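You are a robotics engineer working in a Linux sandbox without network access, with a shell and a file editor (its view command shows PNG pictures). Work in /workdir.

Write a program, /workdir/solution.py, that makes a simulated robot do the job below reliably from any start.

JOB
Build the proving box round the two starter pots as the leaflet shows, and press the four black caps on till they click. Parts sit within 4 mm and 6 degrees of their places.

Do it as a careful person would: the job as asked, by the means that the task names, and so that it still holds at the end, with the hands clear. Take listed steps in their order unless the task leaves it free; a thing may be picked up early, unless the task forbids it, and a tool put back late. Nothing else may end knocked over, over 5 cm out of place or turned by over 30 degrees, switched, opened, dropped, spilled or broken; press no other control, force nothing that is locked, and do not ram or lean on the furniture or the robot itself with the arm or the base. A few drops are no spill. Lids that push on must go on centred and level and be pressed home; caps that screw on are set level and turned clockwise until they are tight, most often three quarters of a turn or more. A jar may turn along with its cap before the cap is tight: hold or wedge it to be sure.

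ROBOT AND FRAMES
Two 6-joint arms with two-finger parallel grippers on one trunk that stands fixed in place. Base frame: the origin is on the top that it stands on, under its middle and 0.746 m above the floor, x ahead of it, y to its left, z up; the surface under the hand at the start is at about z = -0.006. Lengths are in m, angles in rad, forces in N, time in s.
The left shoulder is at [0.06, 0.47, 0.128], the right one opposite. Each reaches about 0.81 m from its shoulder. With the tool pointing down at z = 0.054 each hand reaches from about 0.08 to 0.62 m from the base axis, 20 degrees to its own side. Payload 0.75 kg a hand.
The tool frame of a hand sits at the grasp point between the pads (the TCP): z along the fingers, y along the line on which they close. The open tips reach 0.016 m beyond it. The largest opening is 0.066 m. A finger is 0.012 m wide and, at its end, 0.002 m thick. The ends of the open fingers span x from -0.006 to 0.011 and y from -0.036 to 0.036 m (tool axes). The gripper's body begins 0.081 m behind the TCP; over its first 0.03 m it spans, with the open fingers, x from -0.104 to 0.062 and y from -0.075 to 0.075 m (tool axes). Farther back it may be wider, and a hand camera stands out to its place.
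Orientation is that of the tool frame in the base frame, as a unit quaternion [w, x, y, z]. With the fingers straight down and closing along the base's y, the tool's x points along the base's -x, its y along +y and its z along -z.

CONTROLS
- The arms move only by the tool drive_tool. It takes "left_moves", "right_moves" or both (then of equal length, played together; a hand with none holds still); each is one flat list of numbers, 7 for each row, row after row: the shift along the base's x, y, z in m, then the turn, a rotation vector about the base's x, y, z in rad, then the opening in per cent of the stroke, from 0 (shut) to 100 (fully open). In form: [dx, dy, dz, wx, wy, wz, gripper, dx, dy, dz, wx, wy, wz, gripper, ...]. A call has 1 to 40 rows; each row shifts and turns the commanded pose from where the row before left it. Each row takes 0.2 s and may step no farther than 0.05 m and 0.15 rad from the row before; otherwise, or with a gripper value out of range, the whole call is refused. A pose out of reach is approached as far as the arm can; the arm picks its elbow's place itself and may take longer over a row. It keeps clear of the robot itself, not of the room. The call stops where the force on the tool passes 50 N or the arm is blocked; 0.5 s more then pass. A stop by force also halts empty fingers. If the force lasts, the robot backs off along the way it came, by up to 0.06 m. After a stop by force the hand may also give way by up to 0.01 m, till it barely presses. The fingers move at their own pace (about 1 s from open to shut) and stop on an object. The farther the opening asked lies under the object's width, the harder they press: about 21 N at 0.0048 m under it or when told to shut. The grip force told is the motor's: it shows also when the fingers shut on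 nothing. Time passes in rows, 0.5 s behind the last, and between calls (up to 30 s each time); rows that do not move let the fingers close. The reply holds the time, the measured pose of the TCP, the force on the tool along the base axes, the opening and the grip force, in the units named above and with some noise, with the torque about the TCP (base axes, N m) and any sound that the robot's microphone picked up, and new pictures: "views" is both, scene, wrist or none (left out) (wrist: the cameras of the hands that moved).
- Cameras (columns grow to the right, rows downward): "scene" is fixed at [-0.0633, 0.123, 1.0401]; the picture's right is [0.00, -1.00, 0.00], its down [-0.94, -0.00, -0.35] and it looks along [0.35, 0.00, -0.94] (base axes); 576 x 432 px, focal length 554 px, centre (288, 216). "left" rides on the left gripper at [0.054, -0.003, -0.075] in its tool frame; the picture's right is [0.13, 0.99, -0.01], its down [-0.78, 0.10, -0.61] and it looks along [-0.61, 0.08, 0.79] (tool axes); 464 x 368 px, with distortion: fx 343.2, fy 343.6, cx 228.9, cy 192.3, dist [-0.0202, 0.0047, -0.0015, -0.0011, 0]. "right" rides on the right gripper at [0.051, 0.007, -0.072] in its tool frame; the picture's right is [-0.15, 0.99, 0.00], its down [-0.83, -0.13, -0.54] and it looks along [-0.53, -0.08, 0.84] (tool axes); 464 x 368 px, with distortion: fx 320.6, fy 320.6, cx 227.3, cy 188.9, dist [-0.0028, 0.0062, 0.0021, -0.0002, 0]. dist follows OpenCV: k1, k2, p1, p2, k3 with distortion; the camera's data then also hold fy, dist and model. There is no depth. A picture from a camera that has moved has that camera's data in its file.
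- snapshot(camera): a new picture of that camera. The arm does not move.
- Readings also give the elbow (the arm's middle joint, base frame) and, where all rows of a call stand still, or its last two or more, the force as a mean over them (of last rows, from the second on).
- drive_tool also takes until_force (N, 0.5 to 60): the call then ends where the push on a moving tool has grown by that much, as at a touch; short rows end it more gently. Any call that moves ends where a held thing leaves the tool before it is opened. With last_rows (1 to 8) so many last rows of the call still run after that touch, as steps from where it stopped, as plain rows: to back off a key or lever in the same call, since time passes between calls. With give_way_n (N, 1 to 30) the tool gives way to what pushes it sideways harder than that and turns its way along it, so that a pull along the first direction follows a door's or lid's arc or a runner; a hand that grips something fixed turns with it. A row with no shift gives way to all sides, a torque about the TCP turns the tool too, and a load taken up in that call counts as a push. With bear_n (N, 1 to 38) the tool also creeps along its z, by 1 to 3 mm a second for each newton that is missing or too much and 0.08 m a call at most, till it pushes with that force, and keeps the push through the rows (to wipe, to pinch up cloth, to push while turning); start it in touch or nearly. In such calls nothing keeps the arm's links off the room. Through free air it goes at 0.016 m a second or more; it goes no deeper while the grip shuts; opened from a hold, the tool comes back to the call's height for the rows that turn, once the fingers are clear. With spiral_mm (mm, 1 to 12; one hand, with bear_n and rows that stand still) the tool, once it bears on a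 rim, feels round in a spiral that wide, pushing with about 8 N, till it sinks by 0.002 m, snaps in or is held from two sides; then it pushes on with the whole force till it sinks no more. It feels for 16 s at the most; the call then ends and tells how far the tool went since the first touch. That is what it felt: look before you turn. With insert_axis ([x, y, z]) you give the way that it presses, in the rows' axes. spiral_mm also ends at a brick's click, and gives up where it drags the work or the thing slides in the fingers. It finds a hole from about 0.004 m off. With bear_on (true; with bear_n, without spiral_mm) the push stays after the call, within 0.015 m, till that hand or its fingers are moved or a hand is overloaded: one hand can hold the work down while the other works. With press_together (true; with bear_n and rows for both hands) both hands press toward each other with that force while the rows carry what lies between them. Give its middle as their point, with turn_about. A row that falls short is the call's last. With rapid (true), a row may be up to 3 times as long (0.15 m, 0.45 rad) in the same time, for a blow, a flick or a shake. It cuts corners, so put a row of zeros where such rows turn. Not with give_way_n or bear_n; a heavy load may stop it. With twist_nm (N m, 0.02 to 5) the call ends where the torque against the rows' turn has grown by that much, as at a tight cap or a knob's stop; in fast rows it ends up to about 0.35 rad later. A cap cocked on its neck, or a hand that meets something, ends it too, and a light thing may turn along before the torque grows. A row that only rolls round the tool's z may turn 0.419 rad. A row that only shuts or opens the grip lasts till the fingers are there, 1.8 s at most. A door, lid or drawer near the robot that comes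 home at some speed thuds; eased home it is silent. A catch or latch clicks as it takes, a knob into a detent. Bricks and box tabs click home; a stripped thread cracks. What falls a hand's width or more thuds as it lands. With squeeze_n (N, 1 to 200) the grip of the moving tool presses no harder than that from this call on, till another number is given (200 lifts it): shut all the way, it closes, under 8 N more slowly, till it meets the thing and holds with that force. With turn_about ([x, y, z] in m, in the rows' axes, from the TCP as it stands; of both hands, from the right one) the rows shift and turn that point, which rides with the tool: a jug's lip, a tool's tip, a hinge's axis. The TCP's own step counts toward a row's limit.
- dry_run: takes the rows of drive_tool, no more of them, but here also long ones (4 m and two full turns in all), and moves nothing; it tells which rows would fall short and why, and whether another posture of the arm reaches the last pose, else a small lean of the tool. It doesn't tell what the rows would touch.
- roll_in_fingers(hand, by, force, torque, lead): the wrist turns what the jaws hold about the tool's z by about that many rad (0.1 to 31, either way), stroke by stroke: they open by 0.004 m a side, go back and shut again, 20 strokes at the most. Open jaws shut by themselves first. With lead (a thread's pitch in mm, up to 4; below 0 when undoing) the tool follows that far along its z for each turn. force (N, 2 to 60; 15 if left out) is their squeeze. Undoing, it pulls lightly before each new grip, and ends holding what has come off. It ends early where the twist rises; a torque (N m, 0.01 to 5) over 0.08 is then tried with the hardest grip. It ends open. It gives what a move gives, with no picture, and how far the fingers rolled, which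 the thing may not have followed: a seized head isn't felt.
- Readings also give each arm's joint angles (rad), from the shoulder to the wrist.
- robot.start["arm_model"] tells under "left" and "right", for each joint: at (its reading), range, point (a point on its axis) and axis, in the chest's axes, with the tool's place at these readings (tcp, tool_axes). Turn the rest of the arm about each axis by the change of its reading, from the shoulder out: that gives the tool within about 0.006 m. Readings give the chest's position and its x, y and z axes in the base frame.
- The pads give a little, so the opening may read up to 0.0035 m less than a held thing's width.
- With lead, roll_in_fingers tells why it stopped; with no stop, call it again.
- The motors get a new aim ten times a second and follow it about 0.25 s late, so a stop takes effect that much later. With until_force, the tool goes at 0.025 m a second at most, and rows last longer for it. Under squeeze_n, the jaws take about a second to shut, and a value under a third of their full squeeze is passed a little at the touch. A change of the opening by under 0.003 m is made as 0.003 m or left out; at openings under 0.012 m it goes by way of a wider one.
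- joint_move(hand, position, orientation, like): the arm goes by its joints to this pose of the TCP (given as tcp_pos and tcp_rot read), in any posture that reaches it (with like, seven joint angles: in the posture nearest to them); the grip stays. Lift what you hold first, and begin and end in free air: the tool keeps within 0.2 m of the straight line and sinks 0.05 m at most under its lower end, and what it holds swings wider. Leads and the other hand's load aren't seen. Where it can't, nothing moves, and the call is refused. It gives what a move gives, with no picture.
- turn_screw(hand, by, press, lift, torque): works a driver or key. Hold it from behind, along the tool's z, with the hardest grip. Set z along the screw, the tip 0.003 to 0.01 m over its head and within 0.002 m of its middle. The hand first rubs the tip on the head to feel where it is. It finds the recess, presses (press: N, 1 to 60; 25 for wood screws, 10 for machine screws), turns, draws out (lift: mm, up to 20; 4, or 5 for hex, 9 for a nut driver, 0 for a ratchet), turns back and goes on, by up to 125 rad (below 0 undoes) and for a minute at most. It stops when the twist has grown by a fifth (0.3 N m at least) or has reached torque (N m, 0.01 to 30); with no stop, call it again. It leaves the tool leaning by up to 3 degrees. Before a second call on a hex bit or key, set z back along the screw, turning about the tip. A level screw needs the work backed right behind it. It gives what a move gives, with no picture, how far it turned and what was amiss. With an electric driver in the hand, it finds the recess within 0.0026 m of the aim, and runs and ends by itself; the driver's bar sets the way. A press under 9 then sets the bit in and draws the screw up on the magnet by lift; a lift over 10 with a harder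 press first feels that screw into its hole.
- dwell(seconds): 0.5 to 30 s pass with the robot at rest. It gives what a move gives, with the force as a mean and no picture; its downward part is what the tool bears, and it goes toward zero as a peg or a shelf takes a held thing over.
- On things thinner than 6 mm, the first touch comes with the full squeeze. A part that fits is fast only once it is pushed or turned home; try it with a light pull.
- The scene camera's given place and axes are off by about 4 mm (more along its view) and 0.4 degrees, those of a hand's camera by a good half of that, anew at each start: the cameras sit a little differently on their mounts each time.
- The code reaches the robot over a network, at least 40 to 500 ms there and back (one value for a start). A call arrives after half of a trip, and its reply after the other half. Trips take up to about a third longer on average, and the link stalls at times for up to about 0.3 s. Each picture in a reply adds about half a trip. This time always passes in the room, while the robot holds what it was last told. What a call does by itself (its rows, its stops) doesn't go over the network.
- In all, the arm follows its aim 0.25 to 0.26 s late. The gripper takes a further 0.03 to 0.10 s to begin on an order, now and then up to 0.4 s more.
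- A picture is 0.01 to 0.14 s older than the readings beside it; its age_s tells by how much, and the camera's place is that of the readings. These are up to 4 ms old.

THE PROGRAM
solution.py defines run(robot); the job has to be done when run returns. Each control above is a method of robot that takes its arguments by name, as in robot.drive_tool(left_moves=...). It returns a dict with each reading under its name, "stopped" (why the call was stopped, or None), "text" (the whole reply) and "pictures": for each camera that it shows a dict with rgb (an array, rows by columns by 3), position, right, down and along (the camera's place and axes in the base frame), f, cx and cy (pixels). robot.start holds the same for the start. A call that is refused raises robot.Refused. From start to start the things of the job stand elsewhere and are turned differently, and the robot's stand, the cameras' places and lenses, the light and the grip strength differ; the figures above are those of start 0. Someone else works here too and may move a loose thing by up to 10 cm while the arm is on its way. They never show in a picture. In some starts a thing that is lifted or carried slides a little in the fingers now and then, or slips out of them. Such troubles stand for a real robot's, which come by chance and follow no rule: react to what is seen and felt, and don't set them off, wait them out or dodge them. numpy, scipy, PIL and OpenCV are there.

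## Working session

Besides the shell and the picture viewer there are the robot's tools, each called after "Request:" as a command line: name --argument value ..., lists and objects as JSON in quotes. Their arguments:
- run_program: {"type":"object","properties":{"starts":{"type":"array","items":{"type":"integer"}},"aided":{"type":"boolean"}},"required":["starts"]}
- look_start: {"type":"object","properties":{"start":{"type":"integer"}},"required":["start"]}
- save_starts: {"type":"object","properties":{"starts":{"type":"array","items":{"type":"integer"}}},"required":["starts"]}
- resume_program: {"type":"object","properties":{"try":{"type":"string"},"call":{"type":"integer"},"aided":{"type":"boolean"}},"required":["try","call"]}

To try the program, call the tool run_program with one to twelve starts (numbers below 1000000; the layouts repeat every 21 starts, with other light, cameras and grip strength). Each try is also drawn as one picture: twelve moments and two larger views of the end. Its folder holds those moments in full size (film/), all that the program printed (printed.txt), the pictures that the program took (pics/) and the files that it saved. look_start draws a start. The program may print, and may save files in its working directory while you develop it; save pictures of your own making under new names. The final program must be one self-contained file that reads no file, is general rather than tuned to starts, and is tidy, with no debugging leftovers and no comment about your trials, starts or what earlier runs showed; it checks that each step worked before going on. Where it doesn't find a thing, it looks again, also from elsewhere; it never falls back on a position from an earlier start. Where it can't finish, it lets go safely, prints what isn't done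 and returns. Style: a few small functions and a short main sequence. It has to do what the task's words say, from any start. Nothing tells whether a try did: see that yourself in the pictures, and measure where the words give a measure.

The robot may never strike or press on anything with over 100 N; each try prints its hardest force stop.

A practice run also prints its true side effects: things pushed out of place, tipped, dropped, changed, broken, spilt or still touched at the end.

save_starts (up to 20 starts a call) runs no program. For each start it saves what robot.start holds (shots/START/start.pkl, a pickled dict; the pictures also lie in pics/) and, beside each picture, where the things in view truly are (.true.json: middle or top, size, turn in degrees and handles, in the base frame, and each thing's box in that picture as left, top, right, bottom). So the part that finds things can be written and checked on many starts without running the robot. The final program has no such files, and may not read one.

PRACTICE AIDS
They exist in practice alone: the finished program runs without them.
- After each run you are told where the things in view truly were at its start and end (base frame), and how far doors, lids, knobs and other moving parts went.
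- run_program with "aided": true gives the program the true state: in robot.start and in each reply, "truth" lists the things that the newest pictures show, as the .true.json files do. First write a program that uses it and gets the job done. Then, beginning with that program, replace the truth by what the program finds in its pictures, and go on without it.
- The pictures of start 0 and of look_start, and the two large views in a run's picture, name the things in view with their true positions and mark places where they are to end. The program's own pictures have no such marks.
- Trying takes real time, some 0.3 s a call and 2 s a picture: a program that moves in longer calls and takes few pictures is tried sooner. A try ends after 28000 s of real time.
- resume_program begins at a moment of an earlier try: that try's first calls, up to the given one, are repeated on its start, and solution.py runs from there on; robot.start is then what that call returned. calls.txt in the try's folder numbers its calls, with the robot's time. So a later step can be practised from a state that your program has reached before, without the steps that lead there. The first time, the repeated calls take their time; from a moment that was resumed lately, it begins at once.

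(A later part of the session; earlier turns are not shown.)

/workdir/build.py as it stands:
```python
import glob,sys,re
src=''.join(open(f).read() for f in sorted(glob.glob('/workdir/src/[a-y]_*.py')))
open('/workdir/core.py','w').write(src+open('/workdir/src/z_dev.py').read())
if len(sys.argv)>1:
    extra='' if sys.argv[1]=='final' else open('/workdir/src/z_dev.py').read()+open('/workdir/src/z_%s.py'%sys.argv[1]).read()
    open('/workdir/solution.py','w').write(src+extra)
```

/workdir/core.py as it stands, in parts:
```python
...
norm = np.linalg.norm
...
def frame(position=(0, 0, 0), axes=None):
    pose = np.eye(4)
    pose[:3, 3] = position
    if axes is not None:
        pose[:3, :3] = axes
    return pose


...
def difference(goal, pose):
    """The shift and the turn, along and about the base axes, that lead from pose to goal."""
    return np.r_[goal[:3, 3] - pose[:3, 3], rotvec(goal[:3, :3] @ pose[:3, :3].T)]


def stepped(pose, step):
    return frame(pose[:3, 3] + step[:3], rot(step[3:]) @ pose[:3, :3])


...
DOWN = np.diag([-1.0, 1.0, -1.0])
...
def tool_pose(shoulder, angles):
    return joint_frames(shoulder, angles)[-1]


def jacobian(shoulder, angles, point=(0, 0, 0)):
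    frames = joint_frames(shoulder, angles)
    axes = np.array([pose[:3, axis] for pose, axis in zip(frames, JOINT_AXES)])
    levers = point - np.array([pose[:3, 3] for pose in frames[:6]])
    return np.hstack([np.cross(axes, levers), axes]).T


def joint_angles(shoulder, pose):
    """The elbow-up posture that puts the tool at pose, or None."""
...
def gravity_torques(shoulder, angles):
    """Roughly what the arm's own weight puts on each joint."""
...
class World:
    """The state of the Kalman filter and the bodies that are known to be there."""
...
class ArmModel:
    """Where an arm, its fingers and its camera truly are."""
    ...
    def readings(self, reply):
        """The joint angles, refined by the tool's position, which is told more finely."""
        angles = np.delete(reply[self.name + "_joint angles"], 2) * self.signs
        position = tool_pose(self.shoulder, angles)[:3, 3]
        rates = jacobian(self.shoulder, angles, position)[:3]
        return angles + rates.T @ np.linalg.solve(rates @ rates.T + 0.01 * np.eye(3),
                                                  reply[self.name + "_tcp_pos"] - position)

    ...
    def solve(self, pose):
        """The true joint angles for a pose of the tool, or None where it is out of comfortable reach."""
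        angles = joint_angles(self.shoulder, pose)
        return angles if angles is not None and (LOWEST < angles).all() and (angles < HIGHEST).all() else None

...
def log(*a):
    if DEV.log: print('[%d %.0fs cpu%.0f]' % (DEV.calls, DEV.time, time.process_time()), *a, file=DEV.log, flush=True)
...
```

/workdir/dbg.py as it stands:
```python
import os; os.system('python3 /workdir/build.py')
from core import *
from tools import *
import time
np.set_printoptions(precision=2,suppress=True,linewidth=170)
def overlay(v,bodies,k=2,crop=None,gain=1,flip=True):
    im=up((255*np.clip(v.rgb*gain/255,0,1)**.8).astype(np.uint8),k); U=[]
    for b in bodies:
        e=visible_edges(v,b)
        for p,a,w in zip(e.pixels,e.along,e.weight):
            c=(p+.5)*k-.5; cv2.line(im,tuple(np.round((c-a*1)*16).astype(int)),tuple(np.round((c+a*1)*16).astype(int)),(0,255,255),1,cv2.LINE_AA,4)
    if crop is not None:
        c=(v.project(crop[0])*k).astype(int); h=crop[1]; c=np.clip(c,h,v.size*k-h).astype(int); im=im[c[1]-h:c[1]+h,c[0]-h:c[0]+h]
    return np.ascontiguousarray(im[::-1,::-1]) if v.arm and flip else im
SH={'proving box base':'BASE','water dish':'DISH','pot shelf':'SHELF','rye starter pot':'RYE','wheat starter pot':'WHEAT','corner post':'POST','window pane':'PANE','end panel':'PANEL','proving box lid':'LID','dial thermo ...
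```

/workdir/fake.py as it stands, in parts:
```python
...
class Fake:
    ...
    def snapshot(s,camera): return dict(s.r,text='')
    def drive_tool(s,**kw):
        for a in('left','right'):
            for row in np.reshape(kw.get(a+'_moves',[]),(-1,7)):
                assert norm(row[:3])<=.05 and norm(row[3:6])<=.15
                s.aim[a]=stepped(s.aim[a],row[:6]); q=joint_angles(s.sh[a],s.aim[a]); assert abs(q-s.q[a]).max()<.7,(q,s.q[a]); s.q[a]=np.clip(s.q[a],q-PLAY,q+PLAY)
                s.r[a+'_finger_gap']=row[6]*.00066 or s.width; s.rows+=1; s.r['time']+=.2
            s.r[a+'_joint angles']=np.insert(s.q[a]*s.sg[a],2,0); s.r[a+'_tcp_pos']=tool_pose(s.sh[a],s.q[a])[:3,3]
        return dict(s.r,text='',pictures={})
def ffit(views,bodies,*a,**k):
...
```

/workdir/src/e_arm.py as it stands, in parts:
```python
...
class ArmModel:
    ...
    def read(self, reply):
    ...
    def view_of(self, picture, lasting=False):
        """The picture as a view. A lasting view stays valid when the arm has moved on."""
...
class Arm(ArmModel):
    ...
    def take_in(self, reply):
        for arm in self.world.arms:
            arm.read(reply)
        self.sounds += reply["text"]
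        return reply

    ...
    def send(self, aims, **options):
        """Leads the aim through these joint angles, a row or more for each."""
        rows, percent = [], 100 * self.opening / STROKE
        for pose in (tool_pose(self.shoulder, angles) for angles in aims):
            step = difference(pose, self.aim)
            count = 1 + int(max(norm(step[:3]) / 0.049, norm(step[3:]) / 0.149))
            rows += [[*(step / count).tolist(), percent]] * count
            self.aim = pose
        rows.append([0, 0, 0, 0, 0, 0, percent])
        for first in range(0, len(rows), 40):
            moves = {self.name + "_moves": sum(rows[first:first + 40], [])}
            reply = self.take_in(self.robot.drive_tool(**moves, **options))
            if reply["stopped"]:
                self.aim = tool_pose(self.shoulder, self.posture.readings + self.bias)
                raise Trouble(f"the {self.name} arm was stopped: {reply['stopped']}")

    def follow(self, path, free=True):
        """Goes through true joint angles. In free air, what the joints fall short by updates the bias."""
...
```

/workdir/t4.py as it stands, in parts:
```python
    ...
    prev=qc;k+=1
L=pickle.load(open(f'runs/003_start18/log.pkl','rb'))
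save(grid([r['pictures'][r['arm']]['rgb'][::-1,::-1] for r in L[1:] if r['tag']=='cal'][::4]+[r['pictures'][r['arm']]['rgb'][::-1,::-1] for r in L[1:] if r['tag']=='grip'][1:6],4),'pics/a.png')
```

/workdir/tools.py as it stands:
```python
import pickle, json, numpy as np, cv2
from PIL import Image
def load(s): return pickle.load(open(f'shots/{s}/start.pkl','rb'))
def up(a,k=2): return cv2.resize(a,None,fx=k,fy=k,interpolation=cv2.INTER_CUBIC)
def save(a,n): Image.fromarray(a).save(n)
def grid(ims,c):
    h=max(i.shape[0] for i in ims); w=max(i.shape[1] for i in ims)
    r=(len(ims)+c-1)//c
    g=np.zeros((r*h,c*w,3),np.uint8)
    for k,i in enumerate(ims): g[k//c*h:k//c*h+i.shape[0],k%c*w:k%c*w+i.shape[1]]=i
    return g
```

Request:
run_program --starts '[0,2]' --aided true

```text
start 0: the program ran to its end; ended at 22 s after 6 calls; force stops 0; side effects: none; picture: runs/008_start0/film.png
truly, at the start (base frame, m): proving box base middle [0.35, 0.163, 0.012], turned -100.0 degrees; water dish middle [0.289, 0.513, 0.013], turned -146.0 degrees; pot shelf middle [0.397, 0.497, 0.03], turned -100.0 degrees; rye starter pot middle [0.279, 0.368, 0.036], turned -100.0 degrees; wheat starter pot middle [0.371, 0.351, 0.036], turned -100.0 degrees; corner post middle [0.273, -0.006, 0.073], turned -100.0 degrees; corner post middle [0.261, -0.075, 0.073], turned -10.0 degrees; corner post middle [0.249, -0.144, 0.073], turned -100.0 degrees; corner post middle [0.243, -0.188, 0.073], turned 171.0 degrees; window pane middle [0.394, -0.083, 0.054], turned -100.0 degrees; end panel middle [0.334, -0.036, 0.054], turned -100.0 degrees; window pane middle [0.455, -0.094, 0.054], turned -100.0 degrees; end panel middle [0.312, -0.163, 0.054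], turned -100.0 degrees; proving box lid middle [0.498, 0.416, 0.022], turned 80.0 degrees; dial thermometer middle [0.367, -0.253, 0.021], turned -144.0 degrees; post cap middle [0.205, 0.006, 0.013], turned -100.0 degrees
truly, at the end (base frame, m): proving box base middle [0.35, 0.163, 0.012], turned -100.0 degrees; water dish middle [0.289, 0.513, 0.013], turned -146.0 degrees; pot shelf middle [0.397, 0.497, 0.03], turned -100.0 degrees; rye starter pot middle [0.279, 0.368, 0.036], turned -100.0 degrees; wheat starter pot middle [0.371, 0.351, 0.036], turned -100.0 degrees; corner post middle [0.273, -0.006, 0.073], turned -100.0 degrees; corner post middle [0.261, -0.075, 0.073], turned -10.0 degrees; corner post middle [0.249, -0.144, 0.073], turned -100.0 degrees; corner post middle [0.243, -0.188, 0.073], turned 171.0 degrees; window pane middle [0.394, -0.083, 0.054], turned -100.0 degrees; end panel middle [0.334, -0.036, 0.054], turned -100.0 degrees; window pane middle [0.455, -0.094, 0.054], turned -100.0 degrees; end panel middle [0.312, -0.163, 0.054], turned -100.0 degrees; proving box lid middle [0.498, 0.416, 0.022], turned 80.0 degrees; dial thermometer middle [0.367, -0.253, 0.021], turned -144.0 degrees; post cap middle [0.205, 0.006, 0.013], turned -100.0 degrees
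~~~~~~^^
  File "solution.py", line 845, in look
    return self.view_of(self.take_in(self.robot.snapshot(camera=self.name))["pictures"][self.name], lasting)
                        ~~~~~~~~~~~~^^^^^^^^^^^^^^^^^^^^^^^^^^^^^^^^^^^^^^^
  File "solution.py", line 840, in take_in
    arm.read(reply)
    ~~~~~~~~^^^^^^^
  File "solution.py", line 788, in read
    readings = self.readings(reply)
  File "solution.py", line 781, in readings
    angles = np.delete(reply[self.name + "_joint angles"], 2) * self.signs
                       ~~~~~^^^^^^^^^^^^^^^^^^^^^^^^^^^^^
KeyError: 'left_joint angles'

start 2: the program ran to its end; ended at 20 s after 7 calls; force stops 0; side effects: none; picture: runs/008_start2/film.png
truly, at the start (base frame, m): proving box base middle [0.335, -0.087, 0.015], turned -84.0 degrees; water dish middle [0.137, 0.239, 0.013], turned 88.0 degrees; pot shelf middle [0.287, 0.26, 0.034], turned -84.0 degrees; rye starter pot middle [0.209, 0.094, 0.04], turned -84.0 degrees; wheat starter pot middle [0.304, 0.104, 0.04], turned -84.0 degrees; corner post middle [0.304, -0.266, 0.078], turned -84.0 degrees; corner post middle [0.312, -0.339, 0.078], turned 6.0 degrees; corner post middle [0.32, -0.412, 0.078], turned -84.0 degrees; corner post middle [0.328, -0.484, 0.078], turned -174.0 degrees; window pane middle [0.448, -0.309, 0.059], turned -84.0 degrees; end panel middle [0.374, -0.279, 0.059], turned -84.0 degrees; window pane middle [0.512, -0.302, 0.059], turned -84.0 degrees; end panel middle [0.388, -0.413, 0.059], turned -84.0 degrees; proving box lid middle [0.409, 0.208, 0.025], turned -85.0 degrees; dial thermometer middle [0.559, -0.458, 0.025], turned -143.0 degrees; post cap middle [0.233, -0.274, 0.016], turned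 -84.0 degrees
truly, at the end (base frame, m): proving box base middle [0.335, -0.087, 0.015], turned -84.0 degrees; water dish middle [0.137, 0.239, 0.013], turned 88.0 degrees; pot shelf middle [0.287, 0.26, 0.034], turned -84.0 degrees; rye starter pot middle [0.209, 0.094, 0.04], turned -84.0 degrees; wheat starter pot middle [0.304, 0.104, 0.04], turned -84.0 degrees; corner post middle [0.304, -0.266, 0.078], turned -84.0 degrees; corner post middle [0.312, -0.339, 0.078], turned 6.0 degrees; corner post middle [0.32, -0.412, 0.078], turned -84.0 degrees; corner post middle [0.328, -0.484, 0.078], turned -174.0 degrees; window pane middle [0.448, -0.309, 0.059], turned -84.0 degrees; end panel middle [0.374, -0.279, 0.059], turned -84.0 degrees; window pane middle [0.512, -0.302, 0.059], turned -84.0 degrees; end panel middle [0.388, -0.413, 0.059], turned -84.0 degrees; proving box lid middle [0.409, 0.208, 0.025], turned -85.0 degrees; dial thermometer middle [0.559, -0.458, 0.025], turned -143.0 degrees; post cap middle [0.233, -0.274, 0.016], turned -84.0 degrees
~~~~~~^^
  File "solution.py", line 845, in look
    return self.view_of(self.take_in(self.robot.snapshot(camera=self.name))["pictures"][self.name], lasting)
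                        ~~~~~~~~~~~~^^^^^^^^^^^^^^^^^^^^^^^^^^^^^^^^^^^^^^^
  File "solution.py", line 840, in take_in
    arm.read(reply)
    ~~~~~~~~^^^^^^^
  File "solution.py", line 788, in read
    readings = self.readings(reply)
  File "solution.py", line 781, in readings
    angles = np.delete(reply[self.name + "_joint angles"], 2) * self.signs
                       ~~~~~^^^^^^^^^^^^^^^^^^^^^^^^^^^^^
KeyError: 'left_joint angles'
```

```bash
cd /workdir && python3 - <<'E'
s=open('src/e_arm.py').read()
s=s.replace('''        return self.view_of(self.take_in(self.robot.snapshot(camera=self.name))["pictures"][self.name], lasting)''','''        return self.view_of(self.send([], views="wrist")["pictures"][self.name], lasting)''')
s=s.replace('''{reply['stopped']}")
''','''{reply['stopped']}")
        return reply
''')
open('src/e_arm.py','w').write(s)
import pickle
L=pickle.load(open('runs/003_start18/log.pkl','rb'))
print([(r.get('tag'),list(r['pictures'])) for r in L if r.get('tag')=='grip'][:3])
f=open('runs/008_start0/calls.pkl','rb')
for i in range(6): n,kw,r=pickle.load(f)
print(r['text'][:900])
E
sed -i "s/return dict(s.r,text='',pictures={})/return dict(s.r,text='')/" fake.py; python3 fake.py 0 | cut -c1-50; python3 build.py run1
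```

```text
[('grip', ['right']), ('grip', ['right']), ('grip', ['right'])]
time: 20.9
left_tcp_pos: [0.2615, 0.2194, 0.233]
left_tcp_rot: [-0.18, -0.466, 0.799, -0.335]
left_ft_force: [1.2, -0.5, 4.7]
left_torque: [0.09, 0.12, 0.0]
left_finger_gap: 0.0659
left_grasp_force: 0.0
left_joint angles: [0.51, -0.428, 0.0, 2.169, 0.756, 1.072, 1.304]
left_elbow: [-0.0011, 0.5042, 0.4259]
right_tcp_pos: [0.2963, -0.4468, 0.3039]
right_tcp_rot: [0.01, 0.001, 1.0, 0.01]
right_ft_force: [5.2, 1.8, 4.3]
right_torque: [-0.01, 0.1, -0.06]
right_finger_gap: 0.0659
right_grasp_force: 0.1
right_joint angles: [0.082, -0.386, 0.0, 1.703, 0.019, 1.801, 0.087]
right_elbow: [0.0029, -0.4751, 0.4281]
left joints allow a turn about the tool's z of: [4.363, -1.745]
chest position: [0.0, -0.0, 0.1282]
chest axes: [[1.0, 0.0, 0.0], [0.0, 1.0, 0.0], [0.0, 0.0, 1.0]]
0  water dish L0.01 0 early 0| pot shelf L0.00 0 e
```

Request:
run_program --starts '[0]' --aided true

```text
start 0: the program ran to its end; ended at 623 s after 249 calls; force stops 0; side effects: warmer post1 is still touched; picture: runs/009_start0/film.png
truly, at the start (base frame, m): proving box base middle [0.35, 0.163, 0.012], turned -100.0 degrees; water dish middle [0.289, 0.513, 0.013], turned -146.0 degrees; pot shelf middle [0.397, 0.497, 0.03], turned -100.0 degrees; rye starter pot middle [0.279, 0.368, 0.036], turned -100.0 degrees; wheat starter pot middle [0.371, 0.351, 0.036], turned -100.0 degrees; corner post middle [0.273, -0.006, 0.073], turned -100.0 degrees; corner post middle [0.261, -0.075, 0.073], turned -10.0 degrees; corner post middle [0.249, -0.144, 0.073], turned -100.0 degrees; corner post middle [0.243, -0.188, 0.073], turned 171.0 degrees; window pane middle [0.394, -0.083, 0.054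], turned -100.0 degrees; end panel middle [0.334, -0.036, 0.054], turned -100.0 degrees; window pane middle [0.455, -0.094, 0.054], turned -100.0 degrees; end panel middle [0.312, -0.163, 0.054], turned -100.0 degrees; proving box lid middle [0.498, 0.416, 0.022], turned 80.0 degrees; dial thermometer middle [0.367, -0.253, 0.021], turned -144.0 degrees; post cap middle [0.205, 0.006, 0.013], turned -100.0 degrees
truly, at the end (base frame, m): proving box base middle [0.35, 0.163, 0.012], turned -100.0 degrees; pot shelf middle [0.351, 0.162, 0.051], turned -100.0 degrees; rye starter pot middle [0.358, 0.2, 0.082], turned -100.0 degrees; wheat starter pot middle [0.345, 0.123, 0.082], turned -100.0 degrees; corner post middle [0.416, 0.24, 0.077], turned 171.0 degrees; corner post middle [0.314, 0.254, 0.114], turned -99.0 degrees; corner post middle [0.249, -0.144, 0.073], turned -100.0 degrees; corner post middle [0.243, -0.188, 0.073], turned 171.0 degrees; window pane middle [0.394, -0.083, 0.054], turned -100.0 degrees; end panel middle [0.334, -0.036, 0.054], turned -100.0 degrees; window pane middle [0.455, -0.094, 0.054], turned -100.0 degrees; end panel middle [0.312, -0.163, 0.054], turned -100.0 degrees; proving box lid middle [0.498, 0.416, 0.022], turned 80.0 degrees; dial thermometer middle [0.367, -0.253, 0.021], turned -144.0 degrees; post cap middle [0.205, 0.006, 0.013], turned -100.0 degrees; post cap middle [0.193, -0.063, 0.013], turned -100.0 degrees
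21, in run
    try: run1(robot)
         ~~~~^^^^^^^
  File "solution.py", line 1347, in run1
    cams = insert(arm, seat, base, plan.early)
  File "solution.py", line 1238, in insert
    cameras = [arm, arm.other] if watch(arm.other, part, base) else [arm]
                                  ~~~~~^^^^^^^^^^^^^^^^^^^^^^^
  File "solution.py", line 1036, in watch
    travel(arm, min(choices, key=promise))
    ~~~~~~^^^^^^^^^^^^^^^^^^^^^^^^^^^^^^^^
  File "solution.py", line 986, in travel
    raise Trouble(f"no clear way for the {arm.name} arm")
<run_path>.Trouble: no clear way for the right arm
```

```bash
cd /workdir; head -120 $(ls -d runs/*/ | tail -1)dev.txt | cut -c1-150
```

```text
[0 0s cpu1]   fit#1 F-1 l ok 0.68/71/1.3 [0. 0. 0.] [0. 0. 0.]
[1 2s cpu1]   fit#2 F-1 r ok 0.85/17/0.6 [-0. -0.  0.] [-0.  0. -0.]
[6 22s cpu1]   fit#3 BASE l ok 0.87/320/1.2 [ 0.4 -0.4  0.8] [ 0.   0.  -0.3]
[6 22s cpu1]   fit#4 F-1 l ok 0.67/70/0.3 [-0.  -0.   0.1] [-0.  0.  0.]
[8 28s cpu1]   fit#5 BASE l ok 0.88/403/1.4 [ 0.7 -0.8 -1.8] [-0.   0.   0.1]
[8 28s cpu1]   fit#6 F-1 l ok 0.66/69/0.3 [ 0.  -0.   0.1] [-0. -0. -0.]
[11 43s cpu1]   fit#7 BASE l ok 0.90/365/0.9 [ 0.4 -0.3 -1.2] [-0.   0.  -0.1]
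[11 43s cpu1]   fit#8 F-1 l ok 0.66/69/0.4 [0.  0.  0.2] [-0. -0.  0.]
[13 50s cpu1]   fit#9 BASE l ok 0.85/313/1.6 [ 0.6 -0.4 -0.6] [-0.   0.  -0.2]
[13 50s cpu1]   fit#10 F-1 l ok 0.66/69/0.2 [ 0. -0.  0.] [ 0. -0.  0.]
[17 69s cpu1]   fit#11 BASE r ok 0.92/372/1.7 [-0.3  0.   0.2] [-0.  -0.  -0.1]
[17 69s cpu2]   fit#12 F-1 r ok 0.68/61/2.1 [-1.1 -1.1  3.8] [ 0.1 -0.1  0.2]
[20 86s cpu2]   fit#13 BASE r ok 0.89/407/2.2 [0.5 0.4 0.7] [-0.   0.   0.1]
[20 86s cpu2]   fit#14 F-1 r ok 0.73/61/0.6 [ 0.   0.1 -0. ] [ 0. -0.  0.]
[22 91s cpu2]   fit#15 BASE r ok 0.87/280/0.9 [0.5 0.2 0.3] [-0.  -0.   0.1]
[22 91s cpu2]   fit#16 F-1 r ok 0.71/61/0.4 [0.  0.  0.1] [ 0. -0.  0.]
[24 98s cpu2]   fit#17 BASE r ok 0.93/292/0.5 [ 0.1  0.  -0. ] [0. 0. 0.]
[24 98s cpu2]   fit#18 F-1 r ok 0.69/61/0.4 [-0.  0. -0.] [0. 0. 0.]
[25 106s cpu2] PLAN water dish left 0.01 lean 0 early 0
[27 112s cpu2]   fit#19 DISH l ok 0.78/57/1.6 [ 2.  -1.8 -0.6] [ 0.1 -0.1 -0.2]
[34 125s cpu2]   settle [-0.1 -2.2  0.1] -> [-0.2 -1.   1.8] 6 False
[41 137s cpu2]   settle [ 0.9  0.2 -0.8] -> [ 1.2 -1.6 -0.9] 6 False
[43 142s cpu2]   picked gap 53.1 of 53.5
[44 143s cpu2]   fit#20 DISH l ok 0.72/57/1.7 [1.7 1.3 1.4] [ 1.1 -1.9 -0. ]
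[46 153s cpu2]   fit#21 BASE l ok 0.90/83/1.5 [ 0.1 -0.  -0.1] [-0.  0. -0.]
[46 153s cpu2]   fit#22 DISH l ok 0.57/57/0.6 [ 0.  -0.1  0.2] [ 0.3 -0.1 -0.1]
[50 165s cpu3]   fit#23 BASE lr ok 0.84/231/1.6 [ 0.1 -0.2 -0.2] [0. 0. 0.]
[50 165s cpu3]   fit#24 DISH lr ok 0.65/79/1.6 [-0.2 -0.5  0.3] [ 0.9 -0.4  0.2]
[53 170s cpu3]   settle [-2.2 -1.4  3.8] -> [ 0.1  0.1 -0.3] 3 True
[54 173s cpu3]   entered [1.5 2.8 4.3] [ 0.8 -0.4 -0.2] F [-0.4, 1.0, 8.3] gap 53.1
[57 178s cpu3]   fit#25 BASE lr ok 0.84/233/1.2 [ 0.1 -0.  -0.1] [ 0. -0.  0.]
[57 178s cpu3]   fit#26 DISH lr ok 0.67/79/1.0 [-0.1 -0.1 -0.1] [ 0.1 -0.3  0. ]
[63 188s cpu3]   settle [-1.3  1.1  2.2] -> [-2.1  1.3 -1. ] 6 False
[64 190s cpu3]   entered [1.5 1.  0.8] [ 0.  -0.3  0.2] F [-0.3, -1.2, 8.3] gap 53.1
[65 192s cpu3]   down [1.5 1.1 0.6] [ 0.3 -0.3 -0.1] F [2.5, -1.7, 10.0] gap 53.1
[70 200s cpu3]   fit#27 BASE lr ok 0.85/329/1.2 [ 0.   0.1 -0. ] [-0.  0.  0.]
[70 200s cpu3]   fit#28 DISH lr ok 0.61/75/1.5 [0.2 0.3 0.6] [ 0.9 -0.5 -0. ]
[70 200s cpu3]   FINAL [1.1 1.2 1.3] [ 0.6  0.7 -0.1] F [-1.1, 0.1, -5.6] gap 62.1
[71 207s cpu3] PLAN pot shelf left 0.00 lean 0 early 0
[73 214s cpu4]   fit#29 SHELF l ok 0.86/165/2.6 [ 3.6 -1.5  0.6] [ 0.2 -0.2 -0.6]
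[74 217s cpu4]   settle [-0.9 -0.3  0.5] -> [-0.9 -0.3  0.5] 0 True
[75 219s cpu4]   settle [ 0.2  0.1 -0.9] -> [ 0.2  0.1 -0.9] 0 True
[77 223s cpu4]   picked gap 9.6 of 10.3
[78 225s cpu4]   fit#30 SHELF l ok 0.69/154/1.4 [ 1.2 -0.1  1.8] [ 0.3 -0.5  0.1]
[80 232s cpu4]   fit#31 BASE l ok 0.85/33/0.8 [-0.1 -0.   0.1] [ 0. -0. -0.]
[80 232s cpu4]   fit#32 SHELF l ok 0.69/163/0.3 [-0.1 -0.   0. ] [0.  0.1 0.1]
[84 245s cpu4]   fit#33 BASE lr ok 0.65/139/1.7 [ 0.  -0.2 -0.1] [0. 0. 0.]
[84 245s cpu4]   fit#34 SHELF lr ok 0.68/316/1.2 [ 0.1  0.1 -0.2] [-0.  -0.   0.1]
[90 255s cpu4]   settle [-1.3  0.3  2.3] -> [-0.2  0.1  0.4] 6 False
[91 258s cpu4]   entered [-0.   1.2  1.3] [-0.  -0.4  0.4] F [-3.6, 4.0, 7.1] gap 9.6
[92 260s cpu4]   down [-0.1  1.2  1.3] [-0.  -0.4  0.3] F [1.3, -1.4, 9.9] gap 9.6
[97 268s cpu5]   fit#35 BASE lr ok 0.73/165/1.7 [-0.  -0.1  0. ] [-0.  0.  0.]
[97 268s cpu5]   fit#36 SHELF lr ok 0.76/338/1.4 [ 0.6  0.5 -0. ] [ 0.4 -0.7 -0.1]
[97 268s cpu5]   FINAL [-0.3  0.6  1.3] [0.5 0.  0.2] F [-0.1, 0.8, -4.6] gap 18.6
[98 277s cpu5] PLAN rye pot left 0.00 lean 0 early 0
[100 283s cpu5]   fit#37 RYE l ok 0.82/71/2.3 [ 2.3 -0.7  0.4] [ 0.1  0.4 -0.5]
[107 296s cpu5]   settle [-1.5 -1.3 -2.5] -> [-0.4 -1.1 -2.3] 6 False
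[114 309s cpu5]   settle [ 2.9 -0.1  1.8] -> [ 2.  -1.7  1.9] 6 False
[116 313s cpu5]   picked gap 52.5 of 54.5
[117 314s cpu5]   fit#38 RYE l ok 0.65/85/2.9 [-3.7  3.  -2.8] [ 1.   1.2 -0.1]
[119 320s cpu5]   fit#39 BASE l ok 0.90/63/1.0 [ 0.   0.1 -0. ] [-0.  0. -0.]
[119 320s cpu5]   fit#40 SHELF l ok 0.64/76/1.4 [-0.1  0.  -0. ] [-0.1 -0.1  0.1]
[119 320s cpu5]   fit#41 RYE l ok 0.65/87/2.6 [-1.5  0.6  0.2] [0.6 1.5 0. ]
[123 334s cpu5]   fit#42 BASE lr ok 0.74/161/1.2 [-0.  -0.1 -0.1] [ 0.   0.  -0.1]
[123 334s cpu6]   fit#43 SHELF lr ok 0.70/227/1.6 [ 0.   0.1 -0.1] [-0.   0.1  0.1]
[123 334s cpu6]   fit#44 RYE lr ok 0.60/128/1.7 [ 0.7 -0.7 -0.3] [-0.7 -0.6 -0.1]
[129 344s cpu6]   settle [ 3.8 -2.5  7.8] -> [0.  0.4 0.1] 6 False
[130 347s cpu6]   entered [2.  4.3 6. ] [ 1.  -0.5  0. ] F [2.3, -0.9, 12.3] gap 52.5
[133 351s cpu6]   fit#45 BASE lr ok 0.74/166/1.2 [ 0.1 -0.1 -0. ] [ 0.  0. -0.]
[133 351s cpu6]   fit#46 SHELF lr ok 0.68/218/3.7 [ 0.4 -0.3 -0.1] [-0.   0.1  0. ]
[133 351s cpu6]   fit#47 RYE lr ok 0.62/129/2.5 [ 0.1 -1.  -0.1] [-1.  -0.1 -0.4]
[139 362s cpu6]   settle [-0.4 -1.5  5.2] -> [-2.7  1.3 -1.5] 6 False
[140 365s cpu6]   entered [1.5 1.5 4.4] [ 0.4 -0.1 -0.1] F [-1.4, -0.9, 13.4] gap 52.5
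[143 369s cpu6]   fit#48 BASE lr ok 0.73/169/1.3 [-0.1 -0.  -0. ] [-0.  0. -0.]
[143 369s cpu6]   fit#49 SHELF lr ok 0.68/215/2.1 [ 0.2 -0.2 -0.1] [ 0.   0.  -0.1]
[143 369s cpu6]   fit#50 RYE lr ok 0.59/129/1.2 [ 0.  -0.3 -0.1] [-0.3 -0.1 -0.3]
[149 380s cpu6]   settle [-0.3 -0.7  4.7] -> [-1.2 -0.7 -0. ] 6 False
[150 383s cpu6]   entered [1.  0.8 3.4] [ 0.3 -0.3  0.1] F [0.1, -1.9, 12.3] gap 52.5
[153 388s cpu6]   fit#51 BASE lr ok 0.75/170/0.9 [-0. -0. -0.] [-0.  0. -0.]
[153 388s cpu6]   fit#52 SHELF lr ok 0.67/195/3.3 [ 0.1  0.4 -0. ] [-0.   0.  -0.1]
[153 388s cpu6]   fit#53 RYE lr ok 0.64/132/3.4 [-0.   1.4  0.1] [ 1.4 -0.   0.2]
[159 398s cpu6]   settle [-1.8  2.8  1.7] -> [-0.5 -1.  -0.3] 6 False
[160 401s cpu6]   entered [0.7 0.1 3.8] [ 0.3 -0.4  0.2] F [-0.6, -0.3, 14.1] gap 52.5
[165 410s cpu6]   fit#54 BASE lr ok 0.75/182/1.0 [ 0.  -0.1  0. ] [ 0.  0. -0.]
[165 410s cpu6]   fit#55 RYE lr ok 0.69/124/2.0 [ 0.1 -0.1 -1.3] [ 0.6  1.  -0.2]
[165 410s cpu6]   FINAL [ 0.7 -0.   2.5] [-0.7 -0.   0. ] F [-0.2, -0.6, -5.6] gap 61.4
[166 419s cpu6] PLAN wheat pot left 0.00 lean 0 early 0
[168 424s cpu7]   fit#56 WHEAT l ok 0.77/72/2.2 [ 1.7 -0.7  0. ] [ 0.3  0.4 -0.5]
[169 426s cpu7]   settle [-0.6  1.1 -0.6] -> [-0.6  1.1 -0.6] 0 True
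[170 429s cpu7]   settle [-0.1  0.1  1.2] -> [-0.1  0.1  1.2] 0 True
[172 434s cpu7]   picked gap 53.1 of 54.6
[173 435s cpu7]   fit#57 WHEAT l ok 0.61/89/0.6 [-0.6  0.  -0.7] [ 0.   0.6 -0.2]
[175 442s cpu7]   fit#58 BASE l ok 0.92/18/0.2 [-0.  0. -0.] [ 0.  0. -0.]
[175 442s cpu7]   fit#59 SHELF l ok 0.69/29/1.7 [ 0.2 -0.1  0. ] [-0.  -0.  -0.1]
[175 442s cpu7]   fit#60 WHEAT l ok 0.57/90/0.4 [-0.2  0.2  0. ] [ 0.2  0.2 -0. ]
[179 455s cpu7]   fit#61 BASE lr ok 0.82/141/1.2 [0.  0.  0.1] [-0. -0.  0.]
[179 455s cpu7]   fit#62 SHELF lr ok 0.60/80/1.4 [ 0.1  0.1 -0. ] [-0. -0. -0.]
[179 455s cpu7]   fit#63 WHEAT lr ok 0.56/129/0.9 [ 0.2 -0.1  0.2] [-0.2 -0.3 -0. ]
[185 465s cpu7]   settle [-1.3 -0.7  2.9] -> [2.3 0.5 0.8] 6 False
[186 468s cpu7]   entered [2.3 0.8 1.9] [ 0.4 -0.8  0.1] F [4.9, -4.2, 9.5] gap 53.1
[187 470s cpu7]   down [2.3 0.7 2. ] [ 0.5 -0.7  0.3] F [2.5, -1.4, 7.6] gap 53.1
[192 479s cpu7]   fit#64 BASE lr ok 0.83/154/0.6 [-0. -0.  0.] [-0.  0.  0.]
[192 479s cpu7]   fit#65 WHEAT lr ok 0.72/137/1.8 [-0.6  0.9  0.1] [ 0.9  0.9 -0.2]
[192 479s cpu7]   FINAL [ 1.6 -0.   2.1] [-0.6 -0.1  0.2] F [1.5, -1.2, -3.5] gap 62.1
[193 488s cpu9] PLAN post 4 left 0.06 lean -7 early 0
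[195 493s cpu9]   fit#66 POST l ok 0.79/71/1.8 [ 2.3 -0.   0.7] [-0.1  0.1 -0.1]
[201 504s cpu9]   settle [ 0.1 -0.7 -3.7] -> [ 0.3  0.8 -0.7] 5 True
[208 518s cpu9]   settle [ 1.2 -1.2  4.8] -> [-0.1 -1.3 -0.7] 6 False
[210 522s cpu9]   picked gap 19.8 of 20.6
[211 523s cpu9]   fit#67 POST l ok 0.71/87/0.5 [ 0.3  1.  -0.4] [ 0.6 -0.1 -0.4]
[213 532s cpu9]   fit#68 BASE l ok 0.88/53/1.8 [-0.1 -0.4  0. ] [-0.  0.  0.]
[213 532s cpu9]   fit#69 POST l ok 0.67/83/0.3 [-0.  -0.2 -0. ] [-0.1  0.  -0.2]
[217 545s cpu9]   fit#70 BASE lr ok 0.72/166/1.6 [-0.1 -0.  -0. ] [-0.   0.  -0.1]
[217 545s cpu9]   fit#71 POST lr ok 0.75/149/1.9 [-0.1  0.3  0.6] [-0.1  0.  -0.3]
[222 554s cpu9]   settle [0.2 2.2 3.6] -> [-0.2  0.   0.4] 5 True
[223 557s cpu9]   entered [0.3 0.1 8.3] [-0. -0.  0.] F [0.4, -1.1, 2.8] gap 19.8
[224 559s cpu9]   down [ 0.4  0.5 -0.2] [0.  0.  0.1] F [-0.8, 0.1, 3.1] gap 19.8
[229 567s cpu9]   fit#72 BASE lr ok 0.73/217/1.4 [-0.  -0.1  0. ] [-0. -0. -0.]
[229 567s cpu9]   fit#73 POST lr ok 0.72/130/0.7 [-0.4  0.2  0.2] [-0.1  0.1  0.2]
[229 567s cpu9]   FINAL [0.3 0.1 0. ] [-0.1 -0.1  0.2] F [-0.5, 0.7, -4.1] gap 28.8
```

```bash
cd /workdir
cat > t15.py <<'E'
from dbg import *
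def calls(d):
    f=open(d+'/calls.pkl','rb'); L=[]
    while True:
        try: n,kw,r=pickle.load(f)
        except EOFError: return L
        if L: r['pictures']={}
        L.append((n,kw,r))
def series(L,a,off=np.zeros(3)):
    m=ArmModel(World(),a,L[0][2]); aim=frame(L[0][2][a+'_tcp_pos']+off,DOWN); q0=m.posture.readings; out=[]
    for i,(n,kw,r) in enumerate(L):
        if a+'_moves' in kw:
            A=[]
            for row in np.reshape(kw[a+'_moves'],(-1,7)): aim=stepped(aim,row[:6]); A.append(joint_angles(m.shoulder,aim))
            q=m.readings(r); out.append(SimpleNamespace(i=i,A=np.array(A),q=q,q0=q0,g=gravity_torques(m.shoulder,q),r=r)); q0=q
    return out
if __name__=='__main__':
    L=calls('runs/009_start0'); S=series(L,'left')
    f=lambda x:' '.join('%5.1f'%v for v in np.clip(x*1000,-99,99))
    for s in S:
        if 27<s.i<42 or 100<s.i<115 or 123<s.i<130 or 195<s.i<209: print(s.i,len(s.A),'moved',f(s.q-s.q0),'| lag',f(s.A[-1]-s.q),'| g',s.g[1:3])
E
python3 t15.py
```

```text
28 7 moved -11.8  64.8  10.4  -8.8 -84.3  -4.0 | lag  -2.5  18.0   8.8  -0.8 -33.9  -1.2 | g [2.94 3.25]
29 4 moved  11.9   5.6   0.8   6.9  -1.9   6.0 | lag   4.1  14.0  -1.2   2.8 -32.7  -2.2 | g [2.96 3.24]
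30 4 moved -11.4 -14.8  -1.6  -3.6   9.8  -9.0 | lag  -2.3   2.5  -1.5  -3.6 -35.2  -3.9 | g [2.91 3.28]
31 4 moved  12.8  17.9  -0.4   0.6 -12.8  14.0 | lag   2.8  17.5  -0.6   2.3 -36.9  -6.8 | g [2.98 3.24]
32 4 moved -13.5 -14.2   0.8  -1.1   8.6 -16.0 | lag  -2.8   2.3   1.1   0.2 -35.1  -6.7 | g [2.92 3.27]
33 4 moved  10.5  15.0  -0.8   6.4 -11.2   5.0 | lag   5.3  16.6  -1.5  -2.2 -34.2   1.4 | g [2.98 3.23]
34 4 moved  -9.0 -16.2   0.4  -4.0  11.1   2.0 | lag  -1.6   2.6   1.6 -10.7 -32.1   1.0 | g [2.92 3.27]
35 8 moved   9.9  90.9  46.9  -8.4 -99.0   2.0 | lag   5.6  21.7   7.7  -2.2 -34.6  -2.6 | g [3.17 2.93]
36 3 moved  -5.3 -12.0  -0.1   6.8  12.0   0.0 | lag  -5.6   7.6   8.2  -1.9 -35.2  -5.5 | g [3.12 2.97]
37 4 moved   2.3  13.8   0.6  -0.5 -11.5   0.0 | lag   4.6  24.0   8.4  -2.6 -36.8  -8.0 | g [3.17 2.93]
38 3 moved  -4.4 -13.0   1.0   2.4   7.0   0.0 | lag  -4.6   9.2   4.4  -3.4 -33.0 -10.4 | g [3.12 2.96]
39 3 moved   7.4  19.9  -0.3  -8.7  -5.7  -4.0 | lag   2.4  18.7  -0.2  -3.1 -35.9  -9.1 | g [3.19 2.9 ]
40 4 moved  -3.9 -23.9   0.5   8.4   5.9   9.0 | lag -10.0   7.9  -1.6   2.1 -32.1  -9.8 | g [3.11 2.97]
41 4 moved  -8.2  14.1  -0.3  -1.5 -10.3 -16.0 | lag  -3.0  27.1  -2.3  -4.1 -30.6  -8.0 | g [3.16 2.93]
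101 8 moved -21.4  65.8  54.6   8.7 -86.2  -3.0 | lag  -1.6   9.5   9.6  -2.0 -21.5  -0.4 | g [3.04 3.55]
102 4 moved   6.1 -14.1  -0.1   7.1  11.0   0.0 | lag   8.9  -5.6  -1.1  -5.8 -24.8  -0.2 | g [2.98 3.58]
103 4 moved  -3.7  15.2  -0.9 -11.7 -13.0   0.0 | lag  -1.6   8.2  -2.6  -4.2 -27.2  -0.4 | g [3.05 3.55]
104 4 moved   3.6 -15.4  -1.3  15.7   6.0   0.0 | lag   9.1  -6.7  -3.3  -4.7 -23.5  -0.1 | g [2.99 3.59]
105 4 moved  -9.1  14.1   0.5 -16.1  -5.7  -6.0 | lag   4.1   8.3  -2.9  -2.5 -26.1   5.4 | g [3.05 3.56]
106 5 moved  19.1 -15.4   0.5  10.0   6.9  14.0 | lag   4.8  -5.3  -4.0   2.9 -23.5  -2.6 | g [2.98 3.59]
107 5 moved -16.4  17.1  -0.8  -1.3  -6.9 -14.0 | lag  -3.0   7.8  -4.2  -3.4 -26.6  -3.7 | g [3.06 3.55]
108 7 moved   6.6  45.2  55.2   3.5 -99.0   6.0 | lag   7.2  10.4   9.0  -5.3 -24.3   5.4 | g [3.17 3.37]
109 4 moved  -5.9   1.8   5.3  -2.0   8.4   0.0 | lag  -1.0  10.6   9.0  -6.2 -24.3  -1.3 | g [3.15 3.34]
110 3 moved   6.6  -0.3   0.0  -3.3 -11.8   0.0 | lag   8.2  11.4   5.0  -4.9 -24.8  -1.3 | g [3.16 3.35]
111 3 moved  -2.8   2.0  -0.5   7.1   9.7   0.0 | lag  -3.8   9.9   4.9  -2.8 -22.7  -2.3 | g [3.16 3.34]
112 3 moved  -1.8 -10.1   0.6 -11.9  -8.2  -2.0 | lag   5.2  -3.3   9.0  -4.0 -24.5  -0.0 | g [3.13 3.37]
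113 4 moved   0.3  17.9  -0.2  15.2   9.9   5.0 | lag   9.7   9.6   3.7  -4.9 -24.0   1.5 | g [3.19 3.31]
114 4 moved   4.9 -17.3   0.2 -17.1 -15.4   0.0 | lag   6.6  -4.4   5.8  -4.3 -20.6  -7.1 | g [3.14 3.38]
124 6 moved  -0.0   6.5  20.8  -5.0 -15.2  -5.0 | lag   2.9  -2.0  11.5  -5.1 -19.7  -2.0 | g [6.1  3.85]
125 3 moved   0.0   4.7  -0.8   3.0  17.1  -2.0 | lag   7.5  -3.0  -4.0   0.6 -17.8   4.3 | g [6.11 3.83]
126 5 moved   0.0  -1.0  -3.5  -5.0  -6.9   6.0 | lag   4.6 -22.8  -7.7  -3.3 -21.3   5.6 | g [6.12 3.85]
127 3 moved  -0.1   0.1  -5.0  12.0   6.9   5.0 | lag   8.2 -14.8  -6.7  -4.5 -19.4   1.1 | g [6.12 3.85]
128 3 moved   3.2   0.6   0.1 -16.9  -5.3   0.0 | lag   5.4 -18.9   2.6  -2.9 -24.7  -9.0 | g [6.13 3.85]
129 3 moved  -2.6  -1.4   1.7   9.8   1.5  -5.0 | lag  -6.6 -24.4   1.8   3.1 -19.1  -8.5 | g [6.12 3.85]
196 7 moved  23.0  27.5  38.7 -19.0 -47.0  25.0 | lag   3.9 -10.8  17.8   3.4 -22.2  -4.7 | g [8.33 4.  ]
197 5 moved  -1.5  -0.0  -6.4  10.1  21.5   0.0 | lag  -2.8 -38.1  13.0   2.1 -30.7 -12.9 | g [8.32 3.99]
198 4 moved  -0.2  -1.9   0.6 -14.1 -20.5   0.0 | lag   5.1 -41.1  23.0   0.8 -30.5 -14.8 | g [8.32 4.  ]
199 4 moved   5.1  -3.9   1.2   4.0   8.6  -2.0 | lag   1.4 -40.3  23.9   9.4 -26.8 -15.0 | g [8.3 4. ]
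200 4 moved  -9.3  -0.1   4.7   8.9  -8.2  -2.0 | lag  -5.0 -17.5  20.5   2.0 -27.3 -10.3 | g [8.3 4. ]
201 3 moved   8.4   0.2  -0.5 -11.3   5.3   0.0 | lag   4.2 -17.1   9.8  -1.2 -21.1  -6.8 | g [8.3 4. ]
202 8 moved   5.0  15.4  55.8   4.4 -82.4  -1.0 | lag   1.6 -12.5  25.7   6.7 -30.8 -11.4 | g [8.37 3.99]
203 5 moved  -4.2  -0.9  25.6   2.9 -17.9   1.0 | lag  -5.0  -8.1   9.7   2.3 -17.0 -12.2 | g [8.35 3.97]
204 4 moved   6.1   2.5 -11.9  -6.6  21.8  -1.0 | lag   3.6  -6.8  -1.2   3.9 -19.7 -13.5 | g [8.35 3.97]
205 4 moved  -6.3   4.4  -8.1  10.5  -7.9   0.0 | lag  -5.5  -9.5   3.5   4.7 -26.4 -12.5 | g [8.38 3.98]
206 3 moved   4.7   0.3  -2.7  -7.1  -1.8  -2.0 | lag   4.7 -34.3  18.2  -1.5 -24.8 -11.8 | g [8.39 3.98]
207 4 moved  -3.4  -3.7  11.0   4.8   7.3   0.0 | lag  -5.6 -33.5  14.0   1.3 -24.5  -4.0 | g [8.36 3.97]
208 4 moved   3.1  -0.2  -0.2 -10.6 -16.1   0.0 | lag   5.0 -10.7   2.9   0.8 -21.0  -2.3 | g [8.37 3.98]
```

```bash
cd /workdir && cat > t16.py <<'E'
from t15 import *
from scipy.optimize import least_squares
L=calls('runs/009_start0'); a='left'; S=series(L,a); sh=np.array([.06,.47,.1282])
def prep(tp,tr,lam,nsub=2):
    qa=S[0].q0.copy(); prev=tool_pose(sh,qa); out=[]
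    for s in S:
        Q=[]
        for A in s.A:
            T=tool_pose(sh,A); d=difference(T,prev)
            for k in range(1,nsub+1):
                G=stepped(prev,d*k/nsub)
                if norm(d[:3])>.012: qa=joint_angles(sh,G)
                for it in range(8):
                    P=tool_pose(sh,qa); e=difference(G,P)
                    if norm(e[:3])<tp and norm(e[3:])<tr: break
                    J=jacobian(sh,qa,P[:3,3]); qa=qa+J.T@np.linalg.solve(J@J.T+lam**2*np.eye(6),e)
                Q.append(qa)
            prev=T
        out.append(np.array(Q)[-10:])
    return out
use=[k for k,s in enumerate(S) if s.r[a+'_grasp_force']<5 and abs(s.q-s.q0).max()>.002 and S[k-1].r[a+'_grasp_force']<5]
Ji=np.array([np.linalg.inv(jacobian(sh,S[k].q,tool_pose(sh,S[k].q)[:3,3])) for k in use]); G=np.array([S[k].g for k in use]); Q1=np.array([S[k].q for k in use]); Q0=np.array([S[k].q0 for k in use])
def res(x,A):
    b=Ji@x[:6]+G*np.r_[0,x[6:9],x[8],0]; h=x[9:15]+abs(G)*np.r_[0,x[15],x[15],0,0,0]; q=Q0
    for k in range(10): q=np.clip(q,A[:,k]+(b-h)/1000,A[:,k]+(b+h)/1000)
    return ((q-Q1)*1000)
print(len(use))
for tp,tr,lam in [(1e-5,1e-4,0),(.0003,.003,0),(.0005,.005,0),(.0007,.008,0),(.001,.01,0),(.0005,.01,0),(.001,.005,0),(.0007,.008,.03),(.0007,.008,.06),(.0005,.005,.05),(.001,.01,.05),(.001,.01,.1)]:
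    O=prep(tp,tr,lam); A=np.array([np.vstack([O[k][:1]]*10+[O[k]])[-10:] for k in use])
    r=least_squares(lambda x:res(x,A).ravel(),np.r_[np.zeros(9),4,4,3,1,1,1,.9],loss='soft_l1')
    print(tp,tr,lam,'%.0f'%r.cost,res(r.x,A).std(0),r.x)
E
python3 t16.py
```

```text
76
1e-05 0.0001 0 946 [2.22 3.07 4.23 3.12 5.83 3.71] [-0.57 -0.05  6.54  1.16  1.53 -4.06  2.59  2.69  2.17  4.47  0.35  0.65  2.54  1.42  5.62  2.07]
0.0003 0.003 0 946 [2.22 3.08 4.23 3.12 5.83 3.71] [-0.57 -0.05  6.54  1.16  1.53 -4.06  2.59  2.69  2.17  4.47  0.34  0.64  2.54  1.42  5.62  2.07]
0.0005 0.005 0 946 [2.22 3.08 4.23 3.12 5.83 3.71] [-0.57 -0.05  6.54  1.16  1.53 -4.06  2.59  2.69  2.17  4.47  0.34  0.64  2.54  1.42  5.62  2.07]
0.0007 0.008 0 947 [2.22 3.08 4.23 3.13 5.83 3.71] [-0.57 -0.04  6.54  1.17  1.54 -4.06  2.59  2.69  2.13  4.47  0.35  0.64  2.54  1.42  5.62  2.07]
0.001 0.01 0 957 [2.27 3.11 4.19 3.06 5.82 3.89] [-0.65 -0.    6.54  1.36  1.48 -4.11  2.63  2.6   3.26  4.3   0.23  0.49  2.3   1.26  5.49  2.1 ]
0.0005 0.01 0 946 [2.22 3.08 4.23 3.12 5.83 3.71] [-0.57 -0.05  6.54  1.16  1.53 -4.06  2.59  2.69  2.17  4.47  0.34  0.64  2.54  1.42  5.62  2.07]
0.001 0.005 0 951 [2.27 3.11 4.21 3.07 5.85 3.77] [-0.6  -0.01  6.53  1.36  1.37 -4.19  2.61  2.62  3.71  4.32  0.23  0.52  2.31  1.43  5.58  2.09]
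0.0007 0.008 0.03 948 [2.24 3.06 4.2  3.11 5.86 3.74] [-0.56 -0.03  6.57  1.19  1.44 -4.08  2.58  2.73  2.57  4.42 -0.25  0.26  2.58  1.31  5.59  2.12]
0.0007 0.008 0.06 940 [2.25 3.   4.17 3.13 5.72 3.71] [-0.54  0.    6.56  1.25  1.51 -4.15  2.6   2.78  2.14  4.28 -0.52  0.01  2.33  0.89  5.34  2.14]
0.0005 0.005 0.05 941 [2.22 3.06 4.16 3.1  5.79 3.72] [-0.56 -0.03  6.55  1.19  1.48 -4.07  2.59  2.73  2.79  4.37  0.17  0.29  2.5   1.11  5.55  2.07]
0.001 0.01 0.05 942 [2.24 3.1  4.02 3.07 5.72 3.88] [-0.72  0.06  6.56  1.33  1.5  -4.07  2.76  2.58  3.52  4.18  0.03 -0.22  2.34  0.7   5.44  2.13]
0.001 0.01 0.1 966 [2.27 2.88 4.23 3.18 5.77 4.05] [-0.68  0.02  6.57  1.28  1.54 -4.23  2.69  2.66  3.26  4.11 -0.98 -0.83  2.41  0.31  5.32  2.12]
```

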